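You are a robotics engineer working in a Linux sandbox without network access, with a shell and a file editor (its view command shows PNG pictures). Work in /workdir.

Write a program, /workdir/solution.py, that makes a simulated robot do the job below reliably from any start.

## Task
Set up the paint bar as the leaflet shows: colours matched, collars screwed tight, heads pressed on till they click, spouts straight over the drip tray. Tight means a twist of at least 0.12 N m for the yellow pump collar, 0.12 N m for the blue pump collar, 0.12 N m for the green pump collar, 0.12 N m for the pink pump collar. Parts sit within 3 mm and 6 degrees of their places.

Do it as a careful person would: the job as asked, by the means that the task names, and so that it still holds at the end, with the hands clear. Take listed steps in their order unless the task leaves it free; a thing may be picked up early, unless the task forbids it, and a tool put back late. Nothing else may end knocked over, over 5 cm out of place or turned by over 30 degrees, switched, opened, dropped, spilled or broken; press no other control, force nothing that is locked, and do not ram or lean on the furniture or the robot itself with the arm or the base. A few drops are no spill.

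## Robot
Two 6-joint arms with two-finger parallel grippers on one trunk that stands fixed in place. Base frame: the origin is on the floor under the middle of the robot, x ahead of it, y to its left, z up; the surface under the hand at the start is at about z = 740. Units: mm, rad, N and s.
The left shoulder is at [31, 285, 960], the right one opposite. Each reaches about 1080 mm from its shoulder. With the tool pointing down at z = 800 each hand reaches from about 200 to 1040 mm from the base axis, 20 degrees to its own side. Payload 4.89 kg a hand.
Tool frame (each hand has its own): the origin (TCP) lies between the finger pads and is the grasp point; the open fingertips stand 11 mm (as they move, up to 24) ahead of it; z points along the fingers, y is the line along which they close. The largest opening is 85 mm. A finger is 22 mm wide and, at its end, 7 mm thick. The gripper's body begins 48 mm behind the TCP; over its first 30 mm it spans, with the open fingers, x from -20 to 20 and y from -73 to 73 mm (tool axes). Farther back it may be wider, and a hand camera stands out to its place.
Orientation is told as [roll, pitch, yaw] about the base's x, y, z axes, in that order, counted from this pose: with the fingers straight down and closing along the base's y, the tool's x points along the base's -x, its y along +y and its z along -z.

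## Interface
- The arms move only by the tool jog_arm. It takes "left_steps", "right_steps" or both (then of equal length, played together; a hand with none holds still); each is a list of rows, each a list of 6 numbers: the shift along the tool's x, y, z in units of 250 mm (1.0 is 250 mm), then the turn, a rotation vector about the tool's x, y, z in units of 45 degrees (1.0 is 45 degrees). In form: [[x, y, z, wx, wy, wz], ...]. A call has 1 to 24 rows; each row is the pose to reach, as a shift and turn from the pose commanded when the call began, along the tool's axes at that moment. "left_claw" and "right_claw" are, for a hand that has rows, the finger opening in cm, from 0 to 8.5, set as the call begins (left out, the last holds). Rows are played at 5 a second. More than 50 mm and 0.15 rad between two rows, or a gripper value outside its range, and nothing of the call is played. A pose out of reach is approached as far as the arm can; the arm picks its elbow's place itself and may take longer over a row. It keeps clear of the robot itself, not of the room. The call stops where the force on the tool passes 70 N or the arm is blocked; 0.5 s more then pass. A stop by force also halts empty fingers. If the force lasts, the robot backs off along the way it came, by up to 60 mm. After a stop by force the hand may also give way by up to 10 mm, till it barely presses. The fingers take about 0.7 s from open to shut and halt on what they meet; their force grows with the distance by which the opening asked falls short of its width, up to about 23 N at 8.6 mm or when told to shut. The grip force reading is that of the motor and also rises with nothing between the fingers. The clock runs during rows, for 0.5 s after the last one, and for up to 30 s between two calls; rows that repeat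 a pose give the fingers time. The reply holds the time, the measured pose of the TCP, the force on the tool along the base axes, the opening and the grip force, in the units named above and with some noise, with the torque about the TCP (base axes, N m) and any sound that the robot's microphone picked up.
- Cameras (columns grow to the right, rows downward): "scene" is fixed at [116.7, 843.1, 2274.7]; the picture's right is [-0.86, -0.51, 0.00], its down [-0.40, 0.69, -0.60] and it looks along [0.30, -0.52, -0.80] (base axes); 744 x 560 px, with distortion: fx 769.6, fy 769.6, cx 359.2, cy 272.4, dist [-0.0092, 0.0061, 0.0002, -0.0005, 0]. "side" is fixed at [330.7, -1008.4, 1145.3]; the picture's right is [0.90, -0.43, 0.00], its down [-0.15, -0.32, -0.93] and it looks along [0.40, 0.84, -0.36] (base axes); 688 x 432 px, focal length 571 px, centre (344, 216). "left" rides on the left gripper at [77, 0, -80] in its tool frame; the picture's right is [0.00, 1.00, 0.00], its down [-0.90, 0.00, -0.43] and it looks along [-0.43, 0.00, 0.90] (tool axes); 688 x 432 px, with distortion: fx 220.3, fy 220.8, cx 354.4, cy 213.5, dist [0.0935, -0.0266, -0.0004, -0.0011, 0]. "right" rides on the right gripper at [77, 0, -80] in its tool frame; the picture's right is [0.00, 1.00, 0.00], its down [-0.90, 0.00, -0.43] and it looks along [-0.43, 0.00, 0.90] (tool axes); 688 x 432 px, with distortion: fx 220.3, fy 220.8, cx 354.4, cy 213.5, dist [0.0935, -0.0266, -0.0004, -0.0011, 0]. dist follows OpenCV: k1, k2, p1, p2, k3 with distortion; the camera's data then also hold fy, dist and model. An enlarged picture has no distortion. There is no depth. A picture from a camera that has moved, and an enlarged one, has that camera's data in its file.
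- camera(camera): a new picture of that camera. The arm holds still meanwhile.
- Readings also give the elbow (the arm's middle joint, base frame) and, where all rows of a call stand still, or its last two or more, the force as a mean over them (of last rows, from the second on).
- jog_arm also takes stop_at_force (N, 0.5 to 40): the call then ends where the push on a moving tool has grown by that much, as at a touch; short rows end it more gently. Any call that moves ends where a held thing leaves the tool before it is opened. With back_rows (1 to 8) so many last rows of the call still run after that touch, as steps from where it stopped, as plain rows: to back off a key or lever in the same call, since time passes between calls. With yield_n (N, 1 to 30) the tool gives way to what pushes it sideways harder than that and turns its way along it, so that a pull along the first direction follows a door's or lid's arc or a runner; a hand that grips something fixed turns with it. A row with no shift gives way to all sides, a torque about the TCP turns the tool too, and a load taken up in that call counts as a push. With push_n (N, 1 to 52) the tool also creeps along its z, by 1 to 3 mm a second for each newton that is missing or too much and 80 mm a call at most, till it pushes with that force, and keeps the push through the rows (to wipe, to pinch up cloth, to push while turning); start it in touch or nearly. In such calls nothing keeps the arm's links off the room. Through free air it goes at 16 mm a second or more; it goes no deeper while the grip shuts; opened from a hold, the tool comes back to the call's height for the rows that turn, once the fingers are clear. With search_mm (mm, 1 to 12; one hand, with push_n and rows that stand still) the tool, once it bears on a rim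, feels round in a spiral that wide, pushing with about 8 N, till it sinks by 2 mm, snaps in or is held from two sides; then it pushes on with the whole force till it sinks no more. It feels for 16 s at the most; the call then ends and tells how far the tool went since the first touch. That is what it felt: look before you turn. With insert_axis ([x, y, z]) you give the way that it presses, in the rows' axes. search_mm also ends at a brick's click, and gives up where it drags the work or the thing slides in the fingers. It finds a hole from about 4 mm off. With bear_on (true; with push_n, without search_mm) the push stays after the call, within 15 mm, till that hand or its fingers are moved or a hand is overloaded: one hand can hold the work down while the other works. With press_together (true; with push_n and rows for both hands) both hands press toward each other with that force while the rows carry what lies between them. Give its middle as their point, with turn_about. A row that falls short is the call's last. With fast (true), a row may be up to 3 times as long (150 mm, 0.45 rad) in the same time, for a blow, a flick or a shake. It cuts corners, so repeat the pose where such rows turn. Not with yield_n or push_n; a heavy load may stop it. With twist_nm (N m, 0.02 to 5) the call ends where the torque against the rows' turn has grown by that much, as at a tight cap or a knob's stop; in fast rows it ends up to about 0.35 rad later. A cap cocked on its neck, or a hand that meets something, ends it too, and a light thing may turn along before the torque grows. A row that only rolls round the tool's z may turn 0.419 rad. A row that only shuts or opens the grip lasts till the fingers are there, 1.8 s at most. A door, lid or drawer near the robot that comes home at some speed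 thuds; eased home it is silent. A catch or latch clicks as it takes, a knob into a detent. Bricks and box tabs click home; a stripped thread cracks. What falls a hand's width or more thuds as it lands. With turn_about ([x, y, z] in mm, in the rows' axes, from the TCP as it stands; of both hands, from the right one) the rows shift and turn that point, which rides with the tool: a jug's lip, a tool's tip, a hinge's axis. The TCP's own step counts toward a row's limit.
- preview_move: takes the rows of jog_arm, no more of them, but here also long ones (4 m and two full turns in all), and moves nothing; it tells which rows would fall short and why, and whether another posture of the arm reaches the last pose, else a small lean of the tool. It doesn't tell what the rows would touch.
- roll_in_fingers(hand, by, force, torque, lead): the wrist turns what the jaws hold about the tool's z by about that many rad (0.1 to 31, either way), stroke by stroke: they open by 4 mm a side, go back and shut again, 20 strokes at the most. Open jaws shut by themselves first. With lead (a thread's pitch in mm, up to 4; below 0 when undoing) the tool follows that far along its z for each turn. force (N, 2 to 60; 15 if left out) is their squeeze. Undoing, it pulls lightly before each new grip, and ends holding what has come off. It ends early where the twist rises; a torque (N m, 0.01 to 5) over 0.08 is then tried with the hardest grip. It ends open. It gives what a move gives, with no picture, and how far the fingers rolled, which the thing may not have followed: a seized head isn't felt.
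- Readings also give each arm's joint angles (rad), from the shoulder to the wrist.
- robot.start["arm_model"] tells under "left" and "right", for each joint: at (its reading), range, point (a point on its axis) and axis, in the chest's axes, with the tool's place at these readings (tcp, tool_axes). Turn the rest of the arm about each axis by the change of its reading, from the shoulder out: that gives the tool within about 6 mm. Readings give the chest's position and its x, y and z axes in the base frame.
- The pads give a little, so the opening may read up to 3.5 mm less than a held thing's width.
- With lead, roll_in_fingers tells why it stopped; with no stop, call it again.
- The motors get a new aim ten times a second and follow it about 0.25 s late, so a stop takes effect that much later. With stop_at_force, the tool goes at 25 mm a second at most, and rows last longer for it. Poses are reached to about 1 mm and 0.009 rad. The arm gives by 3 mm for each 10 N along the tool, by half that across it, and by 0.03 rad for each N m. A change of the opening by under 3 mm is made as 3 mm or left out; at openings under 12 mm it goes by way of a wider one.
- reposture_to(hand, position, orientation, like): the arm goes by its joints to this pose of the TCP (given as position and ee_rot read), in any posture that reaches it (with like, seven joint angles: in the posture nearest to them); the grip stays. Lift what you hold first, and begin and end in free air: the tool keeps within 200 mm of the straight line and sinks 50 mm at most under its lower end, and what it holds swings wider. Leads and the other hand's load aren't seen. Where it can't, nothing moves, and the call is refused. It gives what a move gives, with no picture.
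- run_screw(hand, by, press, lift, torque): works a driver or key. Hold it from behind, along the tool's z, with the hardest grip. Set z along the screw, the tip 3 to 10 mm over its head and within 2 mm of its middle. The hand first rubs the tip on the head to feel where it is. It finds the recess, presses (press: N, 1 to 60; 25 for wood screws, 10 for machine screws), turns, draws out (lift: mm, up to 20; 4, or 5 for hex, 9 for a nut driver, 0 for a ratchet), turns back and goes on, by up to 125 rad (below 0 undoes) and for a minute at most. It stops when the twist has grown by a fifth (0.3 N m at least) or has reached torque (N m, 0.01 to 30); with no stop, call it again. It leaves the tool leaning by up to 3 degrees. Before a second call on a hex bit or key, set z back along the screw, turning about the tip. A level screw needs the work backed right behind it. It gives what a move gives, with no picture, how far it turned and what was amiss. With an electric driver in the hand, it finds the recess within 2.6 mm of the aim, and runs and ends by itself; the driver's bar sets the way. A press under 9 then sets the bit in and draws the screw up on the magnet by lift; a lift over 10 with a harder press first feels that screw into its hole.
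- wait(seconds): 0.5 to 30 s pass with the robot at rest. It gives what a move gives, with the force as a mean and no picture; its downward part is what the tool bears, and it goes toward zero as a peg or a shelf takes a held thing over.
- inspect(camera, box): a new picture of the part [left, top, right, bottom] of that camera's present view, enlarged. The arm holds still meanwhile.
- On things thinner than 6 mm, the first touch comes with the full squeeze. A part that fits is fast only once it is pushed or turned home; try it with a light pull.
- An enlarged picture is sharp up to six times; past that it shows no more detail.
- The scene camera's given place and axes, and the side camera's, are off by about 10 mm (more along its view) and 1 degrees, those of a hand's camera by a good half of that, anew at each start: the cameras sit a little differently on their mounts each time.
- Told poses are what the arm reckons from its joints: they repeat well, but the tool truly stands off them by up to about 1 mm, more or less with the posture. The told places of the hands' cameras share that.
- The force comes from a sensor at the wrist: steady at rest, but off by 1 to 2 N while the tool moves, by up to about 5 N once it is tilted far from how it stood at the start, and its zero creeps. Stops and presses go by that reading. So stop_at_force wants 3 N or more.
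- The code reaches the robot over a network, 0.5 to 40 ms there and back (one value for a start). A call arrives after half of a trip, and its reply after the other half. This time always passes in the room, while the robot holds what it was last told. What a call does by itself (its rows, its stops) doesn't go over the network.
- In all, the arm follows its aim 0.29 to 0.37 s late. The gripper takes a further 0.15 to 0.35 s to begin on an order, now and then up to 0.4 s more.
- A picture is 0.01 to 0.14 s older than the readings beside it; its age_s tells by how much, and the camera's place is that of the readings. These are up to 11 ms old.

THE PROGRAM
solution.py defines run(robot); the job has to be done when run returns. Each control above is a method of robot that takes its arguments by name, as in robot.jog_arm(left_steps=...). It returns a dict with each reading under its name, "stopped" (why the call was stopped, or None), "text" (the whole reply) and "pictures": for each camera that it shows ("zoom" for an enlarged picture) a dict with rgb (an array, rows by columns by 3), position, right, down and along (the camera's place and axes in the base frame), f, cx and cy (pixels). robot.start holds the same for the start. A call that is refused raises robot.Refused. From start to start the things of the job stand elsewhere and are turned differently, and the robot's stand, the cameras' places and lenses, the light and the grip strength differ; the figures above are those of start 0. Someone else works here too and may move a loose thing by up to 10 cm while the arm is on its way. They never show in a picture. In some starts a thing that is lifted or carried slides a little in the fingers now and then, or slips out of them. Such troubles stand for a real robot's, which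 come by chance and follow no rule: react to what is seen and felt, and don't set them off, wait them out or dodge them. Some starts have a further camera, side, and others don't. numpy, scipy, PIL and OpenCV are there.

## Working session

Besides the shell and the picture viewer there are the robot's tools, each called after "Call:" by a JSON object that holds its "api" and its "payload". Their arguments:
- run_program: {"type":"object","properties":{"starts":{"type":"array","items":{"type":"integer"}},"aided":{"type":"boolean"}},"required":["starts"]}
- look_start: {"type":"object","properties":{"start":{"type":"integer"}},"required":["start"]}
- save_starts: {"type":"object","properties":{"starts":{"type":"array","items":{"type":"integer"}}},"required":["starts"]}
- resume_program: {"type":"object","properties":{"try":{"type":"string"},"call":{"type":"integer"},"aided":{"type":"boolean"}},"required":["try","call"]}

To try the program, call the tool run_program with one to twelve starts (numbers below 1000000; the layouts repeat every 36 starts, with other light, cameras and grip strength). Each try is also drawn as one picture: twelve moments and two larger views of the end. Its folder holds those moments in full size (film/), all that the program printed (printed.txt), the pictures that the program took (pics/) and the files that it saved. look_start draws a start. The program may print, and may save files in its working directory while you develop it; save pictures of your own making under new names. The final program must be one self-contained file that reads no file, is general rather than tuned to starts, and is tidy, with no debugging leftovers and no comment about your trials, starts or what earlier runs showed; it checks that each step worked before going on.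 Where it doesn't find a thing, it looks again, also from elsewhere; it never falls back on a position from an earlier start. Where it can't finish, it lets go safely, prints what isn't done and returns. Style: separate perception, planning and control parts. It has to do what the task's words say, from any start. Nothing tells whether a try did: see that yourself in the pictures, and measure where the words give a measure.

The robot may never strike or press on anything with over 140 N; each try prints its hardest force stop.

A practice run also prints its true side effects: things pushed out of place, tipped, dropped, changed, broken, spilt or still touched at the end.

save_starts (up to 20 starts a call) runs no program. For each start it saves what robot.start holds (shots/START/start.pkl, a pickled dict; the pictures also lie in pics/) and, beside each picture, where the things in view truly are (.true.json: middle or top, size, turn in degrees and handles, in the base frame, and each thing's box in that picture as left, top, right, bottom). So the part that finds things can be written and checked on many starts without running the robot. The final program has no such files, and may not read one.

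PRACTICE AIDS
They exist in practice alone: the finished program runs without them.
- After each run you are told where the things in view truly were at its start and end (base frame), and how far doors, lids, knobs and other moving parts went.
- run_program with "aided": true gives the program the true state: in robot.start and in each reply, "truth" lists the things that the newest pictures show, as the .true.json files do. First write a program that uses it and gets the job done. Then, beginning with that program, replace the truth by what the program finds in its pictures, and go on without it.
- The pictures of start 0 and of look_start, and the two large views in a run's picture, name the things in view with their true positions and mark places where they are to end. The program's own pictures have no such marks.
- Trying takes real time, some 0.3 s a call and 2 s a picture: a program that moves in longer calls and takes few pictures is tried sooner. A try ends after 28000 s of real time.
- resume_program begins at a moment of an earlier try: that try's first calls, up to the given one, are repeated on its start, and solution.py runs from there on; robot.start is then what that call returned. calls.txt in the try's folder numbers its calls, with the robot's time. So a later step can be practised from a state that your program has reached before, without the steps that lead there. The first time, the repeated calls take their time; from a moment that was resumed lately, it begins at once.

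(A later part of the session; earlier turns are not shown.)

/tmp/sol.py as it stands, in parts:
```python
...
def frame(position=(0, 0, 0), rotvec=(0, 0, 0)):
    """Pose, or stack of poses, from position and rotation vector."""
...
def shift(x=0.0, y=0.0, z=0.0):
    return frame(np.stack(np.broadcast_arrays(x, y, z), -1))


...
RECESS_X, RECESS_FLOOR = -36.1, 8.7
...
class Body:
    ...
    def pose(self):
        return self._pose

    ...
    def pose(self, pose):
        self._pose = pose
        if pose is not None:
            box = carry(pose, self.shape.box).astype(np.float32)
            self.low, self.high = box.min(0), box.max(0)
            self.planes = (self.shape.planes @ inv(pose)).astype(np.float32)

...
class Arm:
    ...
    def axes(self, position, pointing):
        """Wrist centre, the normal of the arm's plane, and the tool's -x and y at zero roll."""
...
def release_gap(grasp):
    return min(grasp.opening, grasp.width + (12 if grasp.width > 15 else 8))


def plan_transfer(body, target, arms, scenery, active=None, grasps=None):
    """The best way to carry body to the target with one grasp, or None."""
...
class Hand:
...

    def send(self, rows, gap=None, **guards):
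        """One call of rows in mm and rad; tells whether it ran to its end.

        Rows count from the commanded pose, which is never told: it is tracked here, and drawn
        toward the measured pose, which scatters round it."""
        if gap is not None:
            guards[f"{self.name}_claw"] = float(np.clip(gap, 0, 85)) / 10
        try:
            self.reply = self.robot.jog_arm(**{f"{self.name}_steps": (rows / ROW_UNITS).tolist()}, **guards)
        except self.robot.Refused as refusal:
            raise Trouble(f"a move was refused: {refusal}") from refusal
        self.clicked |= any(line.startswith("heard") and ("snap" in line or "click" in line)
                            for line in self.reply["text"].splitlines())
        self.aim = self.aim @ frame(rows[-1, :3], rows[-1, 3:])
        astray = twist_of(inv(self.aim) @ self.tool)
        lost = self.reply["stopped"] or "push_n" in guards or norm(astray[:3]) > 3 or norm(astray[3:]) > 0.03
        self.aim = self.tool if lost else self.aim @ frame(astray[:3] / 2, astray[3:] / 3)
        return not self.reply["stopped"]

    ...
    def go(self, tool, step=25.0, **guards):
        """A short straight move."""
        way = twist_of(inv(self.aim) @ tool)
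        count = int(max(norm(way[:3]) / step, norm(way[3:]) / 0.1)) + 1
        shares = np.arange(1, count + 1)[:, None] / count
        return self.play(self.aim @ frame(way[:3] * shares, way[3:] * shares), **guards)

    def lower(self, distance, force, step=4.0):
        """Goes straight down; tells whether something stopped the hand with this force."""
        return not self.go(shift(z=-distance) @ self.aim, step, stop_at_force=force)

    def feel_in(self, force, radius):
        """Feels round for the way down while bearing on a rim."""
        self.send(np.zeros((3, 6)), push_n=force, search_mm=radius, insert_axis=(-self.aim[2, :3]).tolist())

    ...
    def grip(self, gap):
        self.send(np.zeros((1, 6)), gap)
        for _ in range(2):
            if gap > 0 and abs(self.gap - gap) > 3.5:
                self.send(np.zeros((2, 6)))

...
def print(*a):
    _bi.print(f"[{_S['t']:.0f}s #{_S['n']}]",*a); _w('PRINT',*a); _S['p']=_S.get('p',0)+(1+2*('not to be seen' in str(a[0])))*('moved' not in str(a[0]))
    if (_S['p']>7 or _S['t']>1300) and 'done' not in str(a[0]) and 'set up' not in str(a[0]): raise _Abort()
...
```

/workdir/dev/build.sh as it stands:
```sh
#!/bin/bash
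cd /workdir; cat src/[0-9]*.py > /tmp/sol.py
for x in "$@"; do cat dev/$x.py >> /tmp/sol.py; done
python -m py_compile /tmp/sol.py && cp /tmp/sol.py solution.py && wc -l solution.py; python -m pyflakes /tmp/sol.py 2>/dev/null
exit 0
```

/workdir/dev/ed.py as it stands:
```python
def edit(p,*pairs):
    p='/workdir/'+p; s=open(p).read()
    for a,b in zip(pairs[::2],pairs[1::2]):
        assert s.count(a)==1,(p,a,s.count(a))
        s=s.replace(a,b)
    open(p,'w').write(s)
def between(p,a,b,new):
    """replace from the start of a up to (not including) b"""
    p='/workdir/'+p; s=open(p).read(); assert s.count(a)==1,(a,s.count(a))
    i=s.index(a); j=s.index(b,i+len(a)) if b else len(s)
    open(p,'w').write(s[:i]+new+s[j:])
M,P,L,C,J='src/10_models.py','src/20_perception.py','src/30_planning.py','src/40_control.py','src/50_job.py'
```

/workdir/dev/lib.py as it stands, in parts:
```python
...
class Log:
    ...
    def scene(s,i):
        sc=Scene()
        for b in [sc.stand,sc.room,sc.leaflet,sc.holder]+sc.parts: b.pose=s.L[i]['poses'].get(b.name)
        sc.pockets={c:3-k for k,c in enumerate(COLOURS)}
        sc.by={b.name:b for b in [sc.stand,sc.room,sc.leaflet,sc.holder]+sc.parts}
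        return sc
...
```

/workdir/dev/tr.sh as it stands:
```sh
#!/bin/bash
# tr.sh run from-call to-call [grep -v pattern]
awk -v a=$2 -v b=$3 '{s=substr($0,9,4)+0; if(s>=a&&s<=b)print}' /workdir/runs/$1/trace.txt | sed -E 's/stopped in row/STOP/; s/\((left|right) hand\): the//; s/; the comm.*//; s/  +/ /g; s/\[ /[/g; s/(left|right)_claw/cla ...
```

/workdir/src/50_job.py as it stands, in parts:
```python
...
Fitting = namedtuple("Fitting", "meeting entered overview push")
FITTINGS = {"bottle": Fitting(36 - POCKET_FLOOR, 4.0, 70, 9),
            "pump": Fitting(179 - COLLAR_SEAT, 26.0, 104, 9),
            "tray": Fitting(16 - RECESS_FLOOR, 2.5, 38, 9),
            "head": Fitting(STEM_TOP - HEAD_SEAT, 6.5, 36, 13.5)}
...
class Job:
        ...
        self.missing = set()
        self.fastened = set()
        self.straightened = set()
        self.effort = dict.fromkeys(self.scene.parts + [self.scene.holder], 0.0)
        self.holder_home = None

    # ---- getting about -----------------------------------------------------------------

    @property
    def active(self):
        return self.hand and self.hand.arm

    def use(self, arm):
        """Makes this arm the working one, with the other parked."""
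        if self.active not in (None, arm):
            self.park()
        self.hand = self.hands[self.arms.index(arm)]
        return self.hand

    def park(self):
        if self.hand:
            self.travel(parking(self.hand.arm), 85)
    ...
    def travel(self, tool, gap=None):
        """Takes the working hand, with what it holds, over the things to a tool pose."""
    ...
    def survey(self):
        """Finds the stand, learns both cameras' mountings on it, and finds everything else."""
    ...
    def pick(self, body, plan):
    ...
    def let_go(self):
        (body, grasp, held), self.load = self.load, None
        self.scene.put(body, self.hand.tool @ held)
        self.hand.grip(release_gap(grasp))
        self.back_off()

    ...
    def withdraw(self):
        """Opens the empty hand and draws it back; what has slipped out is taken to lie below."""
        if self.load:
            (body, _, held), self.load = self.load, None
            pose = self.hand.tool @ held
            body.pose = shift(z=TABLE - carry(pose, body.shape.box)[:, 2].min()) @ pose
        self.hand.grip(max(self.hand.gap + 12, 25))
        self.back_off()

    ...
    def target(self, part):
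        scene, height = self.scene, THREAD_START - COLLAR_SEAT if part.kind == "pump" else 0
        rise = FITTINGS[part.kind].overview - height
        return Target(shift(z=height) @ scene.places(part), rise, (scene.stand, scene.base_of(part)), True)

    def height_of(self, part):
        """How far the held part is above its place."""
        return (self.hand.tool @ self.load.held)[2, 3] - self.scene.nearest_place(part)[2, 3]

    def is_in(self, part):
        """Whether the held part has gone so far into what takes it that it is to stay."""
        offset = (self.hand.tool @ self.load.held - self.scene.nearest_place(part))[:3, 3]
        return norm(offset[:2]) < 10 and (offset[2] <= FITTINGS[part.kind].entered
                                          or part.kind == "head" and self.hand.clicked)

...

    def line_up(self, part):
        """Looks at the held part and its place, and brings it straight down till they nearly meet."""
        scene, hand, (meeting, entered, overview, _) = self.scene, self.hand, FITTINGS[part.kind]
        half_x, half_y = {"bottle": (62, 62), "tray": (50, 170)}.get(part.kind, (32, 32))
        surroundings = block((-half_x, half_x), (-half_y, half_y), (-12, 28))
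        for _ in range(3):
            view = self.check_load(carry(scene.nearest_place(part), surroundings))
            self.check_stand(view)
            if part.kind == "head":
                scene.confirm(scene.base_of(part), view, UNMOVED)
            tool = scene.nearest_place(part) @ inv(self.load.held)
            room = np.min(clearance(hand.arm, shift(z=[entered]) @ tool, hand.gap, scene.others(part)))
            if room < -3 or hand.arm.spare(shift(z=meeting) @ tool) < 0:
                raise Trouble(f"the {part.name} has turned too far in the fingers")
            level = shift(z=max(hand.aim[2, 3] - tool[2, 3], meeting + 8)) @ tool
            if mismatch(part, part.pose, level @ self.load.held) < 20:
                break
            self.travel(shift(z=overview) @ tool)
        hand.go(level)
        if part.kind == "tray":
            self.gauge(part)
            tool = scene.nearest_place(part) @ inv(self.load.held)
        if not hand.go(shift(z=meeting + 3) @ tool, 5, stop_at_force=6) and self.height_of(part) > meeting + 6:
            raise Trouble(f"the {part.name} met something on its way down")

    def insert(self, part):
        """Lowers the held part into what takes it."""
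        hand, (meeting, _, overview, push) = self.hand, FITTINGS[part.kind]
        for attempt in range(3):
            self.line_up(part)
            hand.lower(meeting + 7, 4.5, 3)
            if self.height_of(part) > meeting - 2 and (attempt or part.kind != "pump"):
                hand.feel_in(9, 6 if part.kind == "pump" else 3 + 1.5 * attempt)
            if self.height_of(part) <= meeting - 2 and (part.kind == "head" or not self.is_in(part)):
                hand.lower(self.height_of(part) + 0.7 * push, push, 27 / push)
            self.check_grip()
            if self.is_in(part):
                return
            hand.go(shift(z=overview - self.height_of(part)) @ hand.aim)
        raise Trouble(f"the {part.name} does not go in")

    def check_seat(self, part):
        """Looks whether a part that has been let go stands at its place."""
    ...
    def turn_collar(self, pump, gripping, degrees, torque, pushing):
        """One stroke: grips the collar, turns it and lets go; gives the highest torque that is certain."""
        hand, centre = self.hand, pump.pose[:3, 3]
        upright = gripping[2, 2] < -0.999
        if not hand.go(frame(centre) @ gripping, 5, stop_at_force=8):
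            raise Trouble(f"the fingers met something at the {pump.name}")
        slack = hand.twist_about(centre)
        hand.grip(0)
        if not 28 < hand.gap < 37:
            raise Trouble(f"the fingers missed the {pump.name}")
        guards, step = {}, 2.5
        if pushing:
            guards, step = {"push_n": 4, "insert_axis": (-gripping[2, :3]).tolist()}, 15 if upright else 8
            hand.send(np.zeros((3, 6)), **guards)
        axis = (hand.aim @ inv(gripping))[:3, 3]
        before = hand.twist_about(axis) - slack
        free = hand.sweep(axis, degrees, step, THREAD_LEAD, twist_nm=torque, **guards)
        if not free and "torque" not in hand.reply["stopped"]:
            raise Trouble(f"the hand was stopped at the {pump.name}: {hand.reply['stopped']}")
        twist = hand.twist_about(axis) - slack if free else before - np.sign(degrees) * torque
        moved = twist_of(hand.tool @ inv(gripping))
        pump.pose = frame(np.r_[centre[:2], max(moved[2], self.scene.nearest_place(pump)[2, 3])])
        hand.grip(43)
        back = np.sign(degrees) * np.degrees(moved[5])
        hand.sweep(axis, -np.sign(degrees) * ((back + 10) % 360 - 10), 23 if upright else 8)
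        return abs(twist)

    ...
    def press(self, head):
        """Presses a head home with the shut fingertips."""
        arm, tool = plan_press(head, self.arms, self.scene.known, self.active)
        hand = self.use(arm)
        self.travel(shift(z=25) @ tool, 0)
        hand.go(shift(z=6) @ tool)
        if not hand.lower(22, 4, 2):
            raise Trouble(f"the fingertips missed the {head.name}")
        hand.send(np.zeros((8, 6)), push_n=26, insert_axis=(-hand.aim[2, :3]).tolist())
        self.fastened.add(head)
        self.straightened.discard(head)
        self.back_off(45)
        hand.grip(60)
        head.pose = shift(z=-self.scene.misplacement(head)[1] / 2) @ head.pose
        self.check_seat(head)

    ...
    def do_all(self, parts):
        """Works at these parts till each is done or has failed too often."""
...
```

```bash
cd /workdir && python - <<'EOF'
exec(open('dev/ed.py').read())
edit(J,'Fitting(16 - RECESS_FLOOR, 2.5, 38, 9)','Fitting(16 - RECESS_FLOOR, 1.9, 38, 9)',
'''    def line_up(self, part):''','''    def shuffle(self, tray):
        """Slides the held tray to and fro along its recess under a light push, till both ends are down."""
        hand, lengthwise = self.hand, self.scene.stand.pose[:3, 1]
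        for step in (2.5, -5, 7.5, -10):
            if not self.is_in(tray):
                hand.go(frame(step * lengthwise) @ hand.aim, 1.3, push_n=6, insert_axis=hand.downward)

    def line_up(self, part):''',
'''            if self.height_of(part) <= meeting - 2 and (part.kind == "head" or not self.is_in(part)):
''','''            if part.kind == "tray":
                self.shuffle(part)
            elif self.height_of(part) <= meeting - 2 and (part.kind == "head" or not self.is_in(part)):
''',
'"insert_axis": (-gripping[2, :3]).tolist()}','"insert_axis": hand.downward}',
'insert_axis=(-hand.aim[2, :3]).tolist())','insert_axis=hand.downward)',
'''        if self.load:
            (body, _, held), self.load = self.load, None
''','''        gap = max(self.hand.gap + 12, 25)
        if self.load:
            (body, grasp, held), self.load = self.load, None
            gap = max(gap, release_gap(grasp))
''','''        self.hand.grip(max(self.hand.gap + 12, 25))
''','''        self.hand.grip(gap)
''')
edit(C,'insert_axis=(-self.aim[2, :3]).tolist())','insert_axis=self.downward)',
'''    def send(self''','''    @property
    def downward(self):
        """The way down, in the tool's axes."""
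        return (-self.aim[2, :3]).tolist()

    def send(self''')
EOF
cat > dev/force.py <<'EOF'

# ---- dev experiment: biased tray insertions, then a head that is let go unpressed
def _exp(self):
    self.survey(); sc=self.scene; tray=sc.tray
    for c in ('blue','green'): self.do_all([sc.bottles[c]])
    plan=plan_transfer(tray,self.target(tray),self.arms,sc.known,self.active)
    self.pick(tray,plan); self.travel(shift(z=38)@plan.goal@plan.grasp.tool)
    for dx,dy in ((0,3),(0,-3),(0,4.5),(1.5,-4),(-1.5,2.5)):
        h0=self.load.held; self.load=self.load._replace(held=h0@shift(dx,dy)); t0=_S['t']; y0=sc.stand.pose[:2,3].copy()
        try: self.insert(tray); _bi.print('tray',dx,dy,'in %.1f'%self.height_of(tray),'%.0fs'%(_S['t']-t0))
        except Trouble as t: _bi.print('tray',dx,dy,t)
        self.hand.go(shift(z=38)@self.hand.aim); self.load=self.load._replace(held=self.load.held@shift(-dx,-dy))
    self.insert(tray); self.let_go(); self.check_seat(tray)
    def lazy(part):
        self.line_up(part); self.hand.lower(FITTINGS['head'].meeting+7,3,2)
    for c in ('blue','green'): self.do_all([sc.pumps[c]])
    self.insert=lazy
    for c in ('blue','green'): self.do_all([sc.heads[c]])
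Job.run=_exp
EOF
dev/build.sh hook force
```

```text
2244 solution.py
```

Call:
{"api": "run_program", "payload": {"starts": [45,69,39], "aided": true}}

```text
start 45: the program ran to its end; ended at 873 s after 417 calls; force stops 0; side effects: none; picture: runs/020_start45/film.png
truly, at the start (base frame, mm): drip tray middle [768.0, 341.0, 750.0], turned -1.0 degrees; square yellow bottle middle [675.0, 432.0, 789.0], turned 148.0 degrees; square blue bottle middle [467.0, 510.0, 789.0], turned 39.0 degrees; square green bottle middle [922.0, 452.0, 789.0], turned -35.0 degrees; square pink bottle middle [767.0, 568.0, 789.0], turned 162.0 degrees; yellow pump collar middle [709.0, -143.0, 756.0], turned -100.0 degrees; yellow pump head middle [521.0, -55.0, 750.0], turned 41.0 degrees; blue pump collar middle [793.0, 208.0, 756.0], turned 75.0 degrees; blue pump head middle [783.0, -420.0, 750.0], turned 176.0 degrees; green pump collar middle [701.0, -404.0, 756.0], turned -140.0 degrees; green pump head middle [803.0, -38.0, 750.0], turned -158.0 degrees; pink pump collar middle [672.0, -90.0, 756.0], turned 112.0 degrees; pink pump head middle [652.0, -327.0, 750.0], turned 16.0 degrees; pump holder middle [749.0, -225.0, 780.0], turned -90.0 degrees; paint bar stand middle [659.0, 110.0, 758.0], turned -90.0 degrees
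truly, at the end (base frame, mm): drip tray middle [619.0, 112.0, 759.0], turned -91.0 degrees; square yellow bottle middle [675.0, 432.0, 789.0], turned 148.0 degrees; square blue bottle middle [686.0, 149.0, 797.0], turned -2.0 degrees; square green bottle middle [685.0, 71.0, 797.0], turned -92.0 degrees; square pink bottle middle [767.0, 568.0, 789.0], turned 162.0 degrees; yellow pump collar middle [709.0, -143.0, 756.0], turned -100.0 degrees; yellow pump head middle [521.0, -55.0, 750.0], turned 41.0 degrees; blue pump collar middle [686.0, 149.0, 818.0], turned -111.0 degrees; blue pump head middle [587.0, 66.0, 767.0], turned 2.0 degrees; green pump collar middle [685.0, 71.0, 818.0], turned 35.0 degrees; green pump head middle [803.0, -38.0, 750.0], turned -158.0 degrees; pink pump collar middle [672.0, -90.0, 756.0], turned 112.0 degrees; pink pump head middle [652.0, -327.0, 750.0], turned 16.0 degrees
tray 0 3 the tray does not go in
tray 0 -3 in 0.2 15s
tray 0 4.5 in 0.2 37s
tray 1.5 -4 in 0.5 42s
tray -1.5 2.5 in 1.5 14s
[538s #300] the blue head is not seen at its place
[586s #326] something has moved at the blue head
[608s #340] the blue head is not seen at its place
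[735s #378] the blue head is not to be seen
[873s #417] the blue head is not to be seen
ABORT
wall 1170 cpu 184 views 93

start 69: the program ran to its end; ended at 1001 s after 492 calls; force stops 0; side effects: none; picture: runs/020_start69/film.png
truly, at the start (base frame, mm): drip tray middle [809.0, 187.0, 750.0], turned 4.0 degrees; square yellow bottle middle [866.0, 333.0, 789.0], turned 126.0 degrees; square blue bottle middle [1098.0, 211.0, 789.0], turned 10.0 degrees; square green bottle middle [696.0, 285.0, 789.0], turned -73.0 degrees; square pink bottle middle [798.0, 490.0, 789.0], turned 177.0 degrees; yellow pump collar middle [743.0, -155.0, 756.0], turned 133.0 degrees; yellow pump head middle [719.0, 39.0, 750.0], turned -139.0 degrees; blue pump collar middle [1002.0, 49.0, 756.0], turned 34.0 degrees; blue pump head middle [839.0, -547.0, 750.0], turned 96.0 degrees; green pump collar middle [742.0, -475.0, 756.0], turned -59.0 degrees; green pump head middle [866.0, -270.0, 750.0], turned -171.0 degrees; pink pump collar middle [1025.0, -181.0, 756.0], turned 57.0 degrees; pink pump head middle [862.0, -384.0, 750.0], turned -138.0 degrees
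truly, at the end (base frame, mm): drip tray middle [823.0, -40.0, 759.0], turned -90.0 degrees; square yellow bottle middle [866.0, 333.0, 789.0], turned 126.0 degrees; square blue bottle middle [891.0, -1.0, 797.0], turned 0.0 degrees; square green bottle middle [891.0, -80.0, 797.0], turned -91.0 degrees; square pink bottle middle [798.0, 490.0, 789.0], turned 177.0 degrees; yellow pump collar middle [621.0, -39.0, 756.0], turned 149.0 degrees; yellow pump head middle [717.0, 43.0, 750.0], turned -139.0 degrees; blue pump collar middle [891.0, -1.0, 818.0], turned -115.0 degrees; blue pump head middle [831.0, 28.0, 763.0], turned -169.0 degrees; green pump collar middle [891.0, -80.0, 818.0], turned -110.0 degrees; green pump head middle [822.0, -111.0, 761.0], turned 82.0 degrees; pink pump collar middle [1025.0, -181.0, 756.0], turned 57.0 degrees; pink pump head middle [862.0, -384.0, 750.0], turned -138.0 degrees
tray 0 3 in 1.7 22s
tray 0 -3 in 0.1 28s
tray 0 4.5 the tray does not go in
tray 1.5 -4 in 0.1 14s
tray -1.5 2.5 in 0.7 14s
[334s #208] the blue pump is not seen at its place
[478s #283] something has moved at the green pump
[645s #363] the blue head is not seen at its place
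[677s #381] the blue head is not seen at its place
[784s #435] the blue head is not seen at its place
[822s #454] the blue head is not seen at its place
[884s #473] the green head is not seen at its place
[922s #479] something has moved at the yellow pump
[1001s #492] Not done: yellow bottle, pink bottle, yellow pump, pink pump, yellow head, blue head, green head, pink head
wall 1418 cpu 314 views 85

start 39: the program ran to its end; ended at 644 s after 335 calls; force stops 0; side effects: none; picture: runs/020_start39/film.png
truly, at the start (base frame, mm): drip tray middle [814.0, 176.0, 750.0], turned 4.0 degrees; square yellow bottle middle [849.0, 410.0, 789.0], turned 154.0 degrees; square blue bottle middle [653.0, 353.0, 789.0], turned -71.0 degrees; square green bottle middle [773.0, 290.0, 789.0], turned -94.0 degrees; square pink bottle middle [904.0, 275.0, 789.0], turned -149.0 degrees; yellow pump collar middle [770.0, -240.0, 756.0], turned -64.0 degrees; yellow pump head middle [660.0, -556.0, 750.0], turned 49.0 degrees; blue pump collar middle [609.0, -508.0, 756.0], turned -179.0 degrees; blue pump head middle [705.0, -319.0, 750.0], turned -94.0 degrees; green pump collar middle [602.0, -316.0, 756.0], turned 113.0 degrees; green pump head middle [611.0, -407.0, 750.0], turned -119.0 degrees; pink pump collar middle [845.0, -58.0, 756.0], turned -26.0 degrees; pink pump head middle [529.0, -118.0, 750.0], turned 64.0 degrees; paint bar stand middle [709.0, -40.0, 758.0], turned -90.0 degrees; pump holder middle [799.0, -375.0, 780.0], turned -90.0 degrees
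truly, at the end (base frame, mm): drip tray middle [674.0, -40.0, 759.0], turned -90.0 degrees; square yellow bottle middle [849.0, 410.0, 789.0], turned 154.0 degrees; square blue bottle middle [742.0, -1.0, 797.0], turned -90.0 degrees; square green bottle middle [742.0, -79.0, 797.0], turned -90.0 degrees; square pink bottle middle [904.0, 275.0, 789.0], turned -149.0 degrees; yellow pump collar middle [770.0, -240.0, 756.0], turned -64.0 degrees; yellow pump head middle [660.0, -556.0, 750.0], turned 49.0 degrees; blue pump collar middle [742.0, -1.0, 818.0], turned -53.0 degrees; blue pump head middle [669.0, -21.0, 761.0], turned -78.0 degrees; green pump collar middle [742.0, -79.0, 818.0], turned -51.0 degrees; green pump head middle [661.0, -109.0, 771.0], turned 123.0 degrees; pink pump collar middle [845.0, -58.0, 756.0], turned -26.0 degrees; pink pump head middle [529.0, -118.0, 750.0], turned 64.0 degrees
tray 0 3 in 1.6 9s
tray 0 -3 in 0.7 14s
tray 0 4.5 in 1.2 12s
tray 1.5 -4 in 0.2 23s
tray -1.5 2.5 in 0.1 14s
[415s #234] the blue head is not seen at its place
[445s #252] the blue head is not seen at its place
[458s #259] something has moved at the blue head
[466s #262] something has moved at the blue head
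[518s #294] the blue head is not seen at its place
[580s #312] the green head is not seen at its place
[604s #330] the green head is not seen at its place
[644s #335] Not done: yellow bottle, pink bottle, yellow pump, pink pump, yellow head, blue head, green head, pink head
wall 1244 cpu 467 views 70
```

```bash
cd /workdir; f(){ W=230 dev/tr.sh "$@" | sed 's/| hardest.*//; s/hardest.*//' | cut -c1-170; }; f 020_start39 226 240 'view|seating|look_for'; grep -A9 "line_up .* head" runs/020_start*/trace.txt | grep -E "stop_at_force': 3|in_hand" | sed 's/  */ /g' | cut -c1-190
```

```text
 399.7 #226 > r 5 [728.5, -320.1, 815.3] [0.1 0. -3.9] F [-0.6, 0.0, -0.5] Tz -0.02 gap 23.9 
 403.1 #227 > r 13 [741.5, -0.5, 922.8] [0.1 0. 0. ] F [-0.2, -0.4, -0.7] Tz -0.02 gap 23.9 
 403.1 #227 line_up blue head
 403.1 #228 in_hand blue head q=0.80 [0.3 0.4 -0.4]/[0.1 0. -0. ] d [0.3 0.4 -0.4] est-true [0.1 0.9 0. ] true [718.0, -1.0, 907.0] yaw -90.0 tilt 0
 403.1 #228 confirm stand 0.81 q=0.81 [710. -39.5 740.1]/[0.1 0.2 -0. ] est-true [0.1 0.5 0.1] true [710.0, -40.0, 758.0] yaw -90.0 tilt 0
 403.1 #228 confirm blue pump 0.68 q=0.68 [742.2 -0.7 843. ]/[0.1 0.2 -0. ] est-true [0.1 0.3 -0. ] true [742.0, -1.0, 818.0] yaw -53.0 tilt 0
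 408.9 #229 > r 1 [742.5, -0.9, 922.6] [0. 0. 0.] F [0.0, 0.1, 0.3] Tz -0.03 gap 23.9 
 410.6 #230 > r 5 {saf: 6} [742.5, -0.8, 902.2] [0. 0. 0.] F [-0.4, 0.0, 0.0] Tz -0.02 gap 23.9 
 412.2 #231 > r 10 {saf: 3} [742.7, -1.0, 896.9] [0.2 0.4 0. ] F [-0.2, 0.4, 1.3] Tz 0.0 gap 23.9 STOP 6 force
 412.2 #231 let_go
 413.5 #232 > r 1 {claw: 3.6} [742.7, -0.9, 896.9] [0.2 0.4 0. ] F [0.0, 0.3, 0.4] Tz 0.0 gap 35.9 
 414.7 #233 > r 3 [742.3, -1.2, 956.8] [0.3 0.4 0. ] F [-0.7, 0.8, -0.6] Tz -0.02 gap 35.9 
 414.7 #234 confirm stand 0.88 q=0.88 [709.8 -39.2 739.9]/[0. 0.2 -0. ] est-true [-0.2 0.7 -0.1] true [710.0, -40.0, 758.0] yaw -90.0 tilt 0
 414.7 #234 confirm blue head 0.00 q=0.22 [742.6 -0.6 870.9]/[-0.7 0.1 -180. ] est-true [138.2 83.4 131.3] true [581.0, -84.0, 750.0] yaw 140.0 tilt 180
 414.7 #234 PRINT the blue head is not seen at its place
 416.7 #235 > r 5 {claw: 8.5} [709.3, -0.6, 1110.5] [-0.1 -15.1 0. ] F [-0.3, 0.6, -1.4] Tz -0.04 gap 85.1 
 420.1 #237 > r 13 {claw: 8.5} [736.7, -33.3, 1109.9] [-0.2 -15. 80. ] F [-0.5, 1.2, -0.1] Tz -0.01 gap 85.1 
 420.1 #238 locate blue head True q=0.56 [595.9 -66. 740. ]/[0. 0. -127.5] est-true [0.6 -0.6 0.2] true [581.0, -84.0, 750.0] yaw 140.0 tilt 180
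 420.1 #238 seat blue head <right w24/42 c0.4 place-lean 0 exit [0. 0. 49.] goal [742. -0.5 861.3]>
 420.1 #238 pick blue head <right w24/42 c0.4 place-lean 0 exit [0. 0. 49.] goal [742. -0.5 861.3]>
 423.5 #239 > r 9 {claw: 4.2} [596.2, -66.1, 826.6] [-0.1 -0.2 52.5] F [0.2, 0.5, 0.5] Tz 0.0 gap 42.0 
 423.5 #240 confirm blue head 0.83 q=0.83 [596.3 -65.4 740. ]/[0. 0. -130.4] est-true [0. 0.7 0.2] true [581.0, -84.0, 750.0] yaw 140.0 tilt 180
 423.5 #240 confirm pink head 0.86 q=0.86 [506.9 -106.8 740.2]/[-0. -0. -25.9] est-true [-1. 1. 0.4] true [529.0, -118.0, 750.0] yaw 64.0 tilt 0
runs/020_start39/trace.txt- 403.1 #228 in_hand blue head q=0.80 [ 0.3 0.4 -0.4]/[ 0.1 0. -0. ] d [ 0.3 0.4 -0.4] est-true [0.1 0.9 0. ] true [718.0, -1.0, 907.0] yaw -90.0 tilt 0
runs/020_start39/trace.txt- 412.2 #231 > r 10 {'stop_at_force': 3} [742.7, -1.0, 896.9] [0.2 0.4 0. ] F [-0.2, 0.4, 1.3] Tz 0.0 gap 23.9 stopped in row 6 (right hand): the force on the tool 
runs/020_start39/trace.txt- 433.0 #246 in_hand blue head q=0.70 [ 0.8 0.2 -0.5]/[ 0.1 -0.5 0.2] d [ 0.5 0.2 -0.5] est-true [ 0.1 0.2 -0.5] true [718.0, 0.0, 907.0] yaw 90.0 tilt 179
runs/020_start39/trace.txt- 441.9 #249 > r 10 {'stop_at_force': 3} [742.6, -0.5, 899.2] [0.1 0.6 0.2] F [-0.1, 0.8, 0.5] Tz 0.01 gap 23.6 stopped in row 4 (right hand): the force on the tool
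runs/020_start39/trace.txt- 511.4 #288 in_hand blue head q=0.81 [-0.3 0.7 -0.2]/[ 0.2 0.1 -0.1] d [-0.2 0.6 -0.2] est-true [0. 1. 0.3] true [718.0, -1.0, 908.0] yaw -90.0 tilt 1
runs/020_start39/trace.txt- 515.9 #291 > r 10 {'stop_at_force': 3} [742.6, -0.9, 896.5] [0.1 0.2 0. ] F [-0.3, 0.6, 0.4] Tz -0.02 gap 23.9 stopped in row 6 (right hand): the force on the too
runs/020_start39/trace.txt- 567.9 #306 in_hand green head q=0.78 [ 0.2 0.3 -0.7]/[ 0. -0. 0.1] d [ 0.2 0.3 -0.7] est-true [ 0.6 0.2 -0.2] true [717.0, -78.0, 908.0] yaw -90.0 tilt 0
runs/020_start39/trace.txt- 577.0 #309 > r 10 {'stop_at_force': 3} [741.6, -79.1, 896.2] [0.2 0. 0. ] F [-0.4, 0.5, 0.9] Tz -0.01 gap 23.9 stopped in row 6 (right hand): the force on the too
runs/020_start39/trace.txt- 597.6 #324 in_hand green head q=0.81 [ 0.3 0.4 -0.1]/[ 0.1 0. -0.1] d [ 0.3 0.4 -0.1] est-true [-0. 0.1 0.4] true [718.0, -79.0, 908.0] yaw -90.0 tilt 0
runs/020_start39/trace.txt- 602.0 #327 > r 10 {'stop_at_force': 3} [742.4, -78.6, 896.5] [-0.2 0.3 0. ] F [-0.6, 0.4, 0.9] Tz -0.01 gap 23.9 stopped in row 6 (right hand): the force on the t
runs/020_start45/trace.txt- 527.4 #294 in_hand blue head q=0.77 [ 0.1 0.6 -0.3]/[ 0.1 -0. 0.2] d [ 0.1 0.5 -0.3] est-true [0.2 0.7 0.6] true [663.0, 149.0, 909.0] yaw -91.0 tilt 0
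runs/020_start45/trace.txt- 536.0 #297 > r 10 {'stop_at_force': 3} [686.6, 148.8, 896.6] [ 0.1 0.3 -1.1] F [-0.1, 0.3, 1.0] Tz -0.01 gap 24.0 stopped in row 5 (right hand): the force on the 
runs/020_start45/trace.txt- 596.5 #334 in_hand blue head q=0.75 [0.5 0.7 0.6]/[ 0.2 -0.1 -0.1] d [0.4 0.6 0.6] est-true [-2.2 1.3 -0.5] true [660.0, 148.0, 908.0] yaw -90.0 tilt 0
runs/020_start45/trace.txt- 605.2 #337 > l 10 {'stop_at_force': 3} [684.3, 148.5, 897.2] [ 0.2 0.3 -1.3] F [0.9, 0.3, 0.7] Tz 0.0 gap 24.0 stopped in row 5 (left hand): the force on the tool
runs/020_start69/trace.txt- 633.5 #357 in_hand blue head q=0.76 [ 0.3 -0.4 0.2]/[-0.1 -0.1 0.1] d [ 0.2 -0.3 0.2] est-true [-1. 1.1 0.8] true [867.0, -2.0, 906.0] yaw -90.0 tilt 0
runs/020_start69/trace.txt- 643.0 #360 > r 10 {'stop_at_force': 3} [885.2, -0.1, 897.9] [ 0. -14.8 0.4] F [-0.7, -0.1, 0.9] Tz 0.02 gap 23.9 stopped in row 6 (right hand): the force on the t
runs/020_start69/trace.txt- 665.0 #375 in_hand blue head q=0.75 [-0.1 -0.6 0.3]/[-0.1 -0.1 -0. ] d [-0.1 -0.5 0.3] est-true [-1.3 0.6 0.5] true [868.0, -2.0, 906.0] yaw -90.0 tilt 0
runs/020_start69/trace.txt- 674.4 #378 > r 10 {'stop_at_force': 3} [885.2, -0.3, 899.2] [ 0.1 -14.8 0. ] F [-0.2, -0.1, 1.1] Tz 0.02 gap 23.9 stopped in row 6 (right hand): the force on the 
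runs/020_start69/trace.txt- 771.1 #429 in_hand blue head q=0.74 [-0.4 -0.2 -0.1]/[-0.1 -0. -0.1] d [-0.5 -0.2 -0.1] est-true [-1.8 0.9 0.8] true [868.0, -3.0, 907.0] yaw -89.0 tilt 0
runs/020_start69/trace.txt- 780.5 #432 > r 10 {'stop_at_force': 3} [885.1, -0.1, 900.5] [ 0.6 -15.1 -0.2] F [-1.4, -0.5, 0.2] Tz -0.01 gap 23.9 stopped in row 4 (right hand): the force on th
runs/020_start69/trace.txt- 809.5 #448 in_hand blue head q=0.61 [0.3 2.1 0.5]/[ 3.2 -2.2 4.3] d [-0.7 0.8 0.5] est-true [ 2. 3.3 -1.1] true [865.0, -2.0, 907.0] yaw 89.0 tilt 180
runs/020_start69/trace.txt- 819.1 #451 > l 10 {'stop_at_force': 3} [888.0, 0.1, 901.3] [ 2.2 -13.1 -17.4] F [1.0, -0.5, 0.6] Tz -0.01 gap 23.9 stopped in row 4 (left hand): the force on the 
runs/020_start69/trace.txt- 877.1 #467 in_hand green head q=0.91 [ 0.3 -0.1 -0.4]/[-0. 0. 0.2] d [ 0.3 -0. -0.4] est-true [-1. 1.3 0.1] true [869.0, -79.0, 907.0] yaw -91.0 tilt 0
runs/020_start69/trace.txt- 881.6 #470 > r 10 {'stop_at_force': 3} [886.4, -79.9, 896.5] [ 0.1 -14.9 22.5] F [-0.9, -0.1, -0.5] Tz 0.0 gap 23.7 stopped in row 6 (right hand): the force on th
```

```bash
cd /workdir && f(){ W=230 dev/tr.sh "$@" | sed 's/| hardest.*//; s/hardest.*//' | cut -c1-190; }; grep -n "insert tray" runs/020_start45/trace.txt; n=$(grep -m1 "insert tray" runs/020_start45/trace.txt | sed -E 's/.*# *([0-9]+).*/\1/'); f 020_start45 $n $((n+30)) 'view|seating|look_for'
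```

```text
114: 116.8 # 63 insert tray
161: 189.2 #103 insert tray
173: 205.0 #112 insert tray
200: 242.6 #134 insert tray
229: 285.8 #158 insert tray
244: 300.6 #170 insert tray
 116.8 # 63 > l 2 [599.7, 111.9, 818.1] [0.2 0. -90. ] F [-0.5, -0.4, -0.7] Tz -0.01 gap 2.9 
 116.8 # 63 insert tray
 116.8 # 63 line_up tray
 116.8 # 64 confirm stand 0.77 q=0.77 [659.8 111.7 739.1]/[-0.1 -0. 0. ] est-true [0.7 1.8 -0.9] true [659.0, 110.0, 758.0] yaw -90.0 tilt 0
 117.8 # 65 > l 1 [602.2, 114.3, 818.0] [0.1 0. -90. ] F [0.9, -0.1, -1.3] Tz -0.02 gap 2.9 
 118.5 # 66 > l 1 [591.8, 115.3, 805.5] [0.1 0. -90. ] F [1.1, 0.2, -1.2] Tz -0.01 gap 2.9 
 120.9 # 67 > l 11 {saf: 4.5} [592.0, 115.0, 789.0] [0.2 0. -90. ] F [0.6, -0.1, 1.1] Tz 0.03 gap 2.9 STOP 9 force
 121.7 # 68 > l 1 [602.4, 114.4, 797.3] [-0.3 -0.2 -90. ] F [0.4, 0.0, -1.8] Tz 0.0 gap 2.9 
 122.7 # 69 > l 2 {saf: 6} [602.6, 114.6, 792.0] [0.1 0. -90. ] F [0.8, 0.2, -0.6] Tz 0.01 gap 2.9 
 123.9 # 70 > l 5 {saf: 4.5} [602.9, 114.8, 788.7] [0.1 0. -90. ] F [0.6, 0.1, -0.8] Tz 0.0 gap 2.9 STOP 4 force
 133.2 # 71 > l 3 {push_n: 9, search_mm: 3.0} [601.8, 116.8, 785.4] [-0.5 0.4 -90.2] F [-0.3, 0.7, 0.5] Tz -0.04 gap 2.9 the left tool went since the first touch: [-0.8, 2.3, -3.0] | STOP 3 
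 134.2 # 72 > l 2 {push_n: 6} [601.8, 118.4, 785.3] [-0.5 0.4 -90.2] F [-2.3, -3.4, 4.6] Tz 0.01 gap 2.9 
 135.6 # 73 > l 4 {push_n: 6} [601.7, 115.0, 785.3] [-0.6 0.4 -90.2] F [-1.4, 3.1, 5.0] Tz 0.0 gap 2.9 
 137.4 # 74 > l 6 {push_n: 6} [601.9, 120.6, 785.3] [-0.5 0.4 -90.2] F [-3.6, -3.1, 4.6] Tz 0.01 gap 2.9 
 139.5 # 75 > l 8 {push_n: 6} [602.0, 113.1, 785.3] [-0.6 0.4 -90.2] F [-2.7, 3.1, 5.9] Tz -0.03 gap 2.9 
 140.5 # 76 > l 2 [602.5, 112.2, 817.8] [-0.7 0.4 -90.2] F [0.4, 0.4, -2.1] Tz -0.01 gap 2.9 
 140.5 # 76 line_up tray
 140.5 # 77 confirm stand 0.69 q=0.68 [659.3 111.9 739.1]/[-0.1 -0. -0. ] est-true [1.3 2. -0.9] true [658.0, 110.0, 758.0] yaw -90.0 tilt 0
 141.5 # 78 > l 1 [602.1, 114.3, 817.9] [0.2 -0.2 -90.2] F [1.3, 0.7, -1.1] Tz -0.06 gap 2.9 
 142.3 # 79 > l 1 [591.7, 115.1, 806.2] [0.2 -0.2 -90.2] F [1.4, -0.5, -1.0] Tz -0.01 gap 2.9 
 144.8 # 80 > l 11 {saf: 4.5} [591.9, 114.6, 788.9] [0.3 -0.6 -90.3] F [0.9, 0.5, 0.3] Tz -0.04 gap 2.9 STOP 10 force
 145.6 # 81 > l 1 [601.8, 115.1, 796.8] [-0.3 0.3 -89.8] F [0.0, -0.5, -2.0] Tz -0.02 gap 2.9 
 146.4 # 82 > l 1 {saf: 6} [601.2, 115.3, 791.5] [-0.3 0.2 -89.8] F [0.5, 0.4, -0.6] Tz -0.03 gap 2.9 
 147.6 # 83 > l 5 {saf: 4.5} [601.7, 114.9, 788.4] [-0.1 -0.2 -89.9] F [0.7, -0.1, 0.8] Tz -0.03 gap 2.9 STOP 4 force
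 156.9 # 84 > l 3 {push_n: 9, search_mm: 4.5} [601.1, 116.8, 785.3] [-0.7 0.5 -90.2] F [-0.3, -0.2, 2.5] Tz -0.06 gap 2.9 the left tool went since the first touch: [-0.1, 1.4, -3.2] | STOP 3
 157.9 # 85 > l 2 {push_n: 6} [601.5, 118.4, 785.1] [-0.7 0.5 -90.3] F [-2.3, -3.2, 6.0] Tz -0.02 gap 2.9 
 159.3 # 86 > l 4 {push_n: 6} [601.2, 115.3, 785.0] [-0.7 0.6 -90.2] F [-1.6, 3.3, 4.3] Tz -0.04 gap 2.9 
 161.1 # 87 > l 6 {push_n: 6} [601.8, 120.3, 785.0] [-0.7 0.5 -90.3] F [-2.7, -3.5, 4.6] Tz 0.02 gap 2.9 
 163.2 # 88 > l 8 {push_n: 6} [601.5, 112.5, 784.8] [-0.8 0.6 -90.2] F [-3.8, 3.4, 3.6] Tz -0.04 gap 2.9 
 164.2 # 89 > l 2 [601.6, 111.8, 818.5] [-0.8 0.5 -90.2] F [1.1, 1.3, -1.7] Tz -0.04 gap 2.9 
 164.2 # 89 line_up tray
 164.2 # 90 confirm stand 0.78 q=0.78 [658.8 111.8 739.1]/[-0.2 0. -0.1] est-true [0.8 1.9 -0.9] true [658.0, 110.0, 758.0] yaw -90.0 tilt 0
 165.1 # 91 > l 1 [601.3, 114.3, 818.7] [0.2 -0.1 -90.2] F [0.9, 0.1, -1.9] Tz -0.01 gap 2.9 
 165.9 # 92 > l 1 [590.7, 115.4, 806.0] [0.2 0. -90.2] F [0.9, 1.2, -1.2] Tz 0.0 gap 2.9 
 168.5 # 93 > l 11 {saf: 4.5} [591.6, 114.8, 788.1] [0.2 -0.5 -90.3] F [0.0, -0.2, 0.4] Tz 0.0 gap 2.9 STOP 11 force
```

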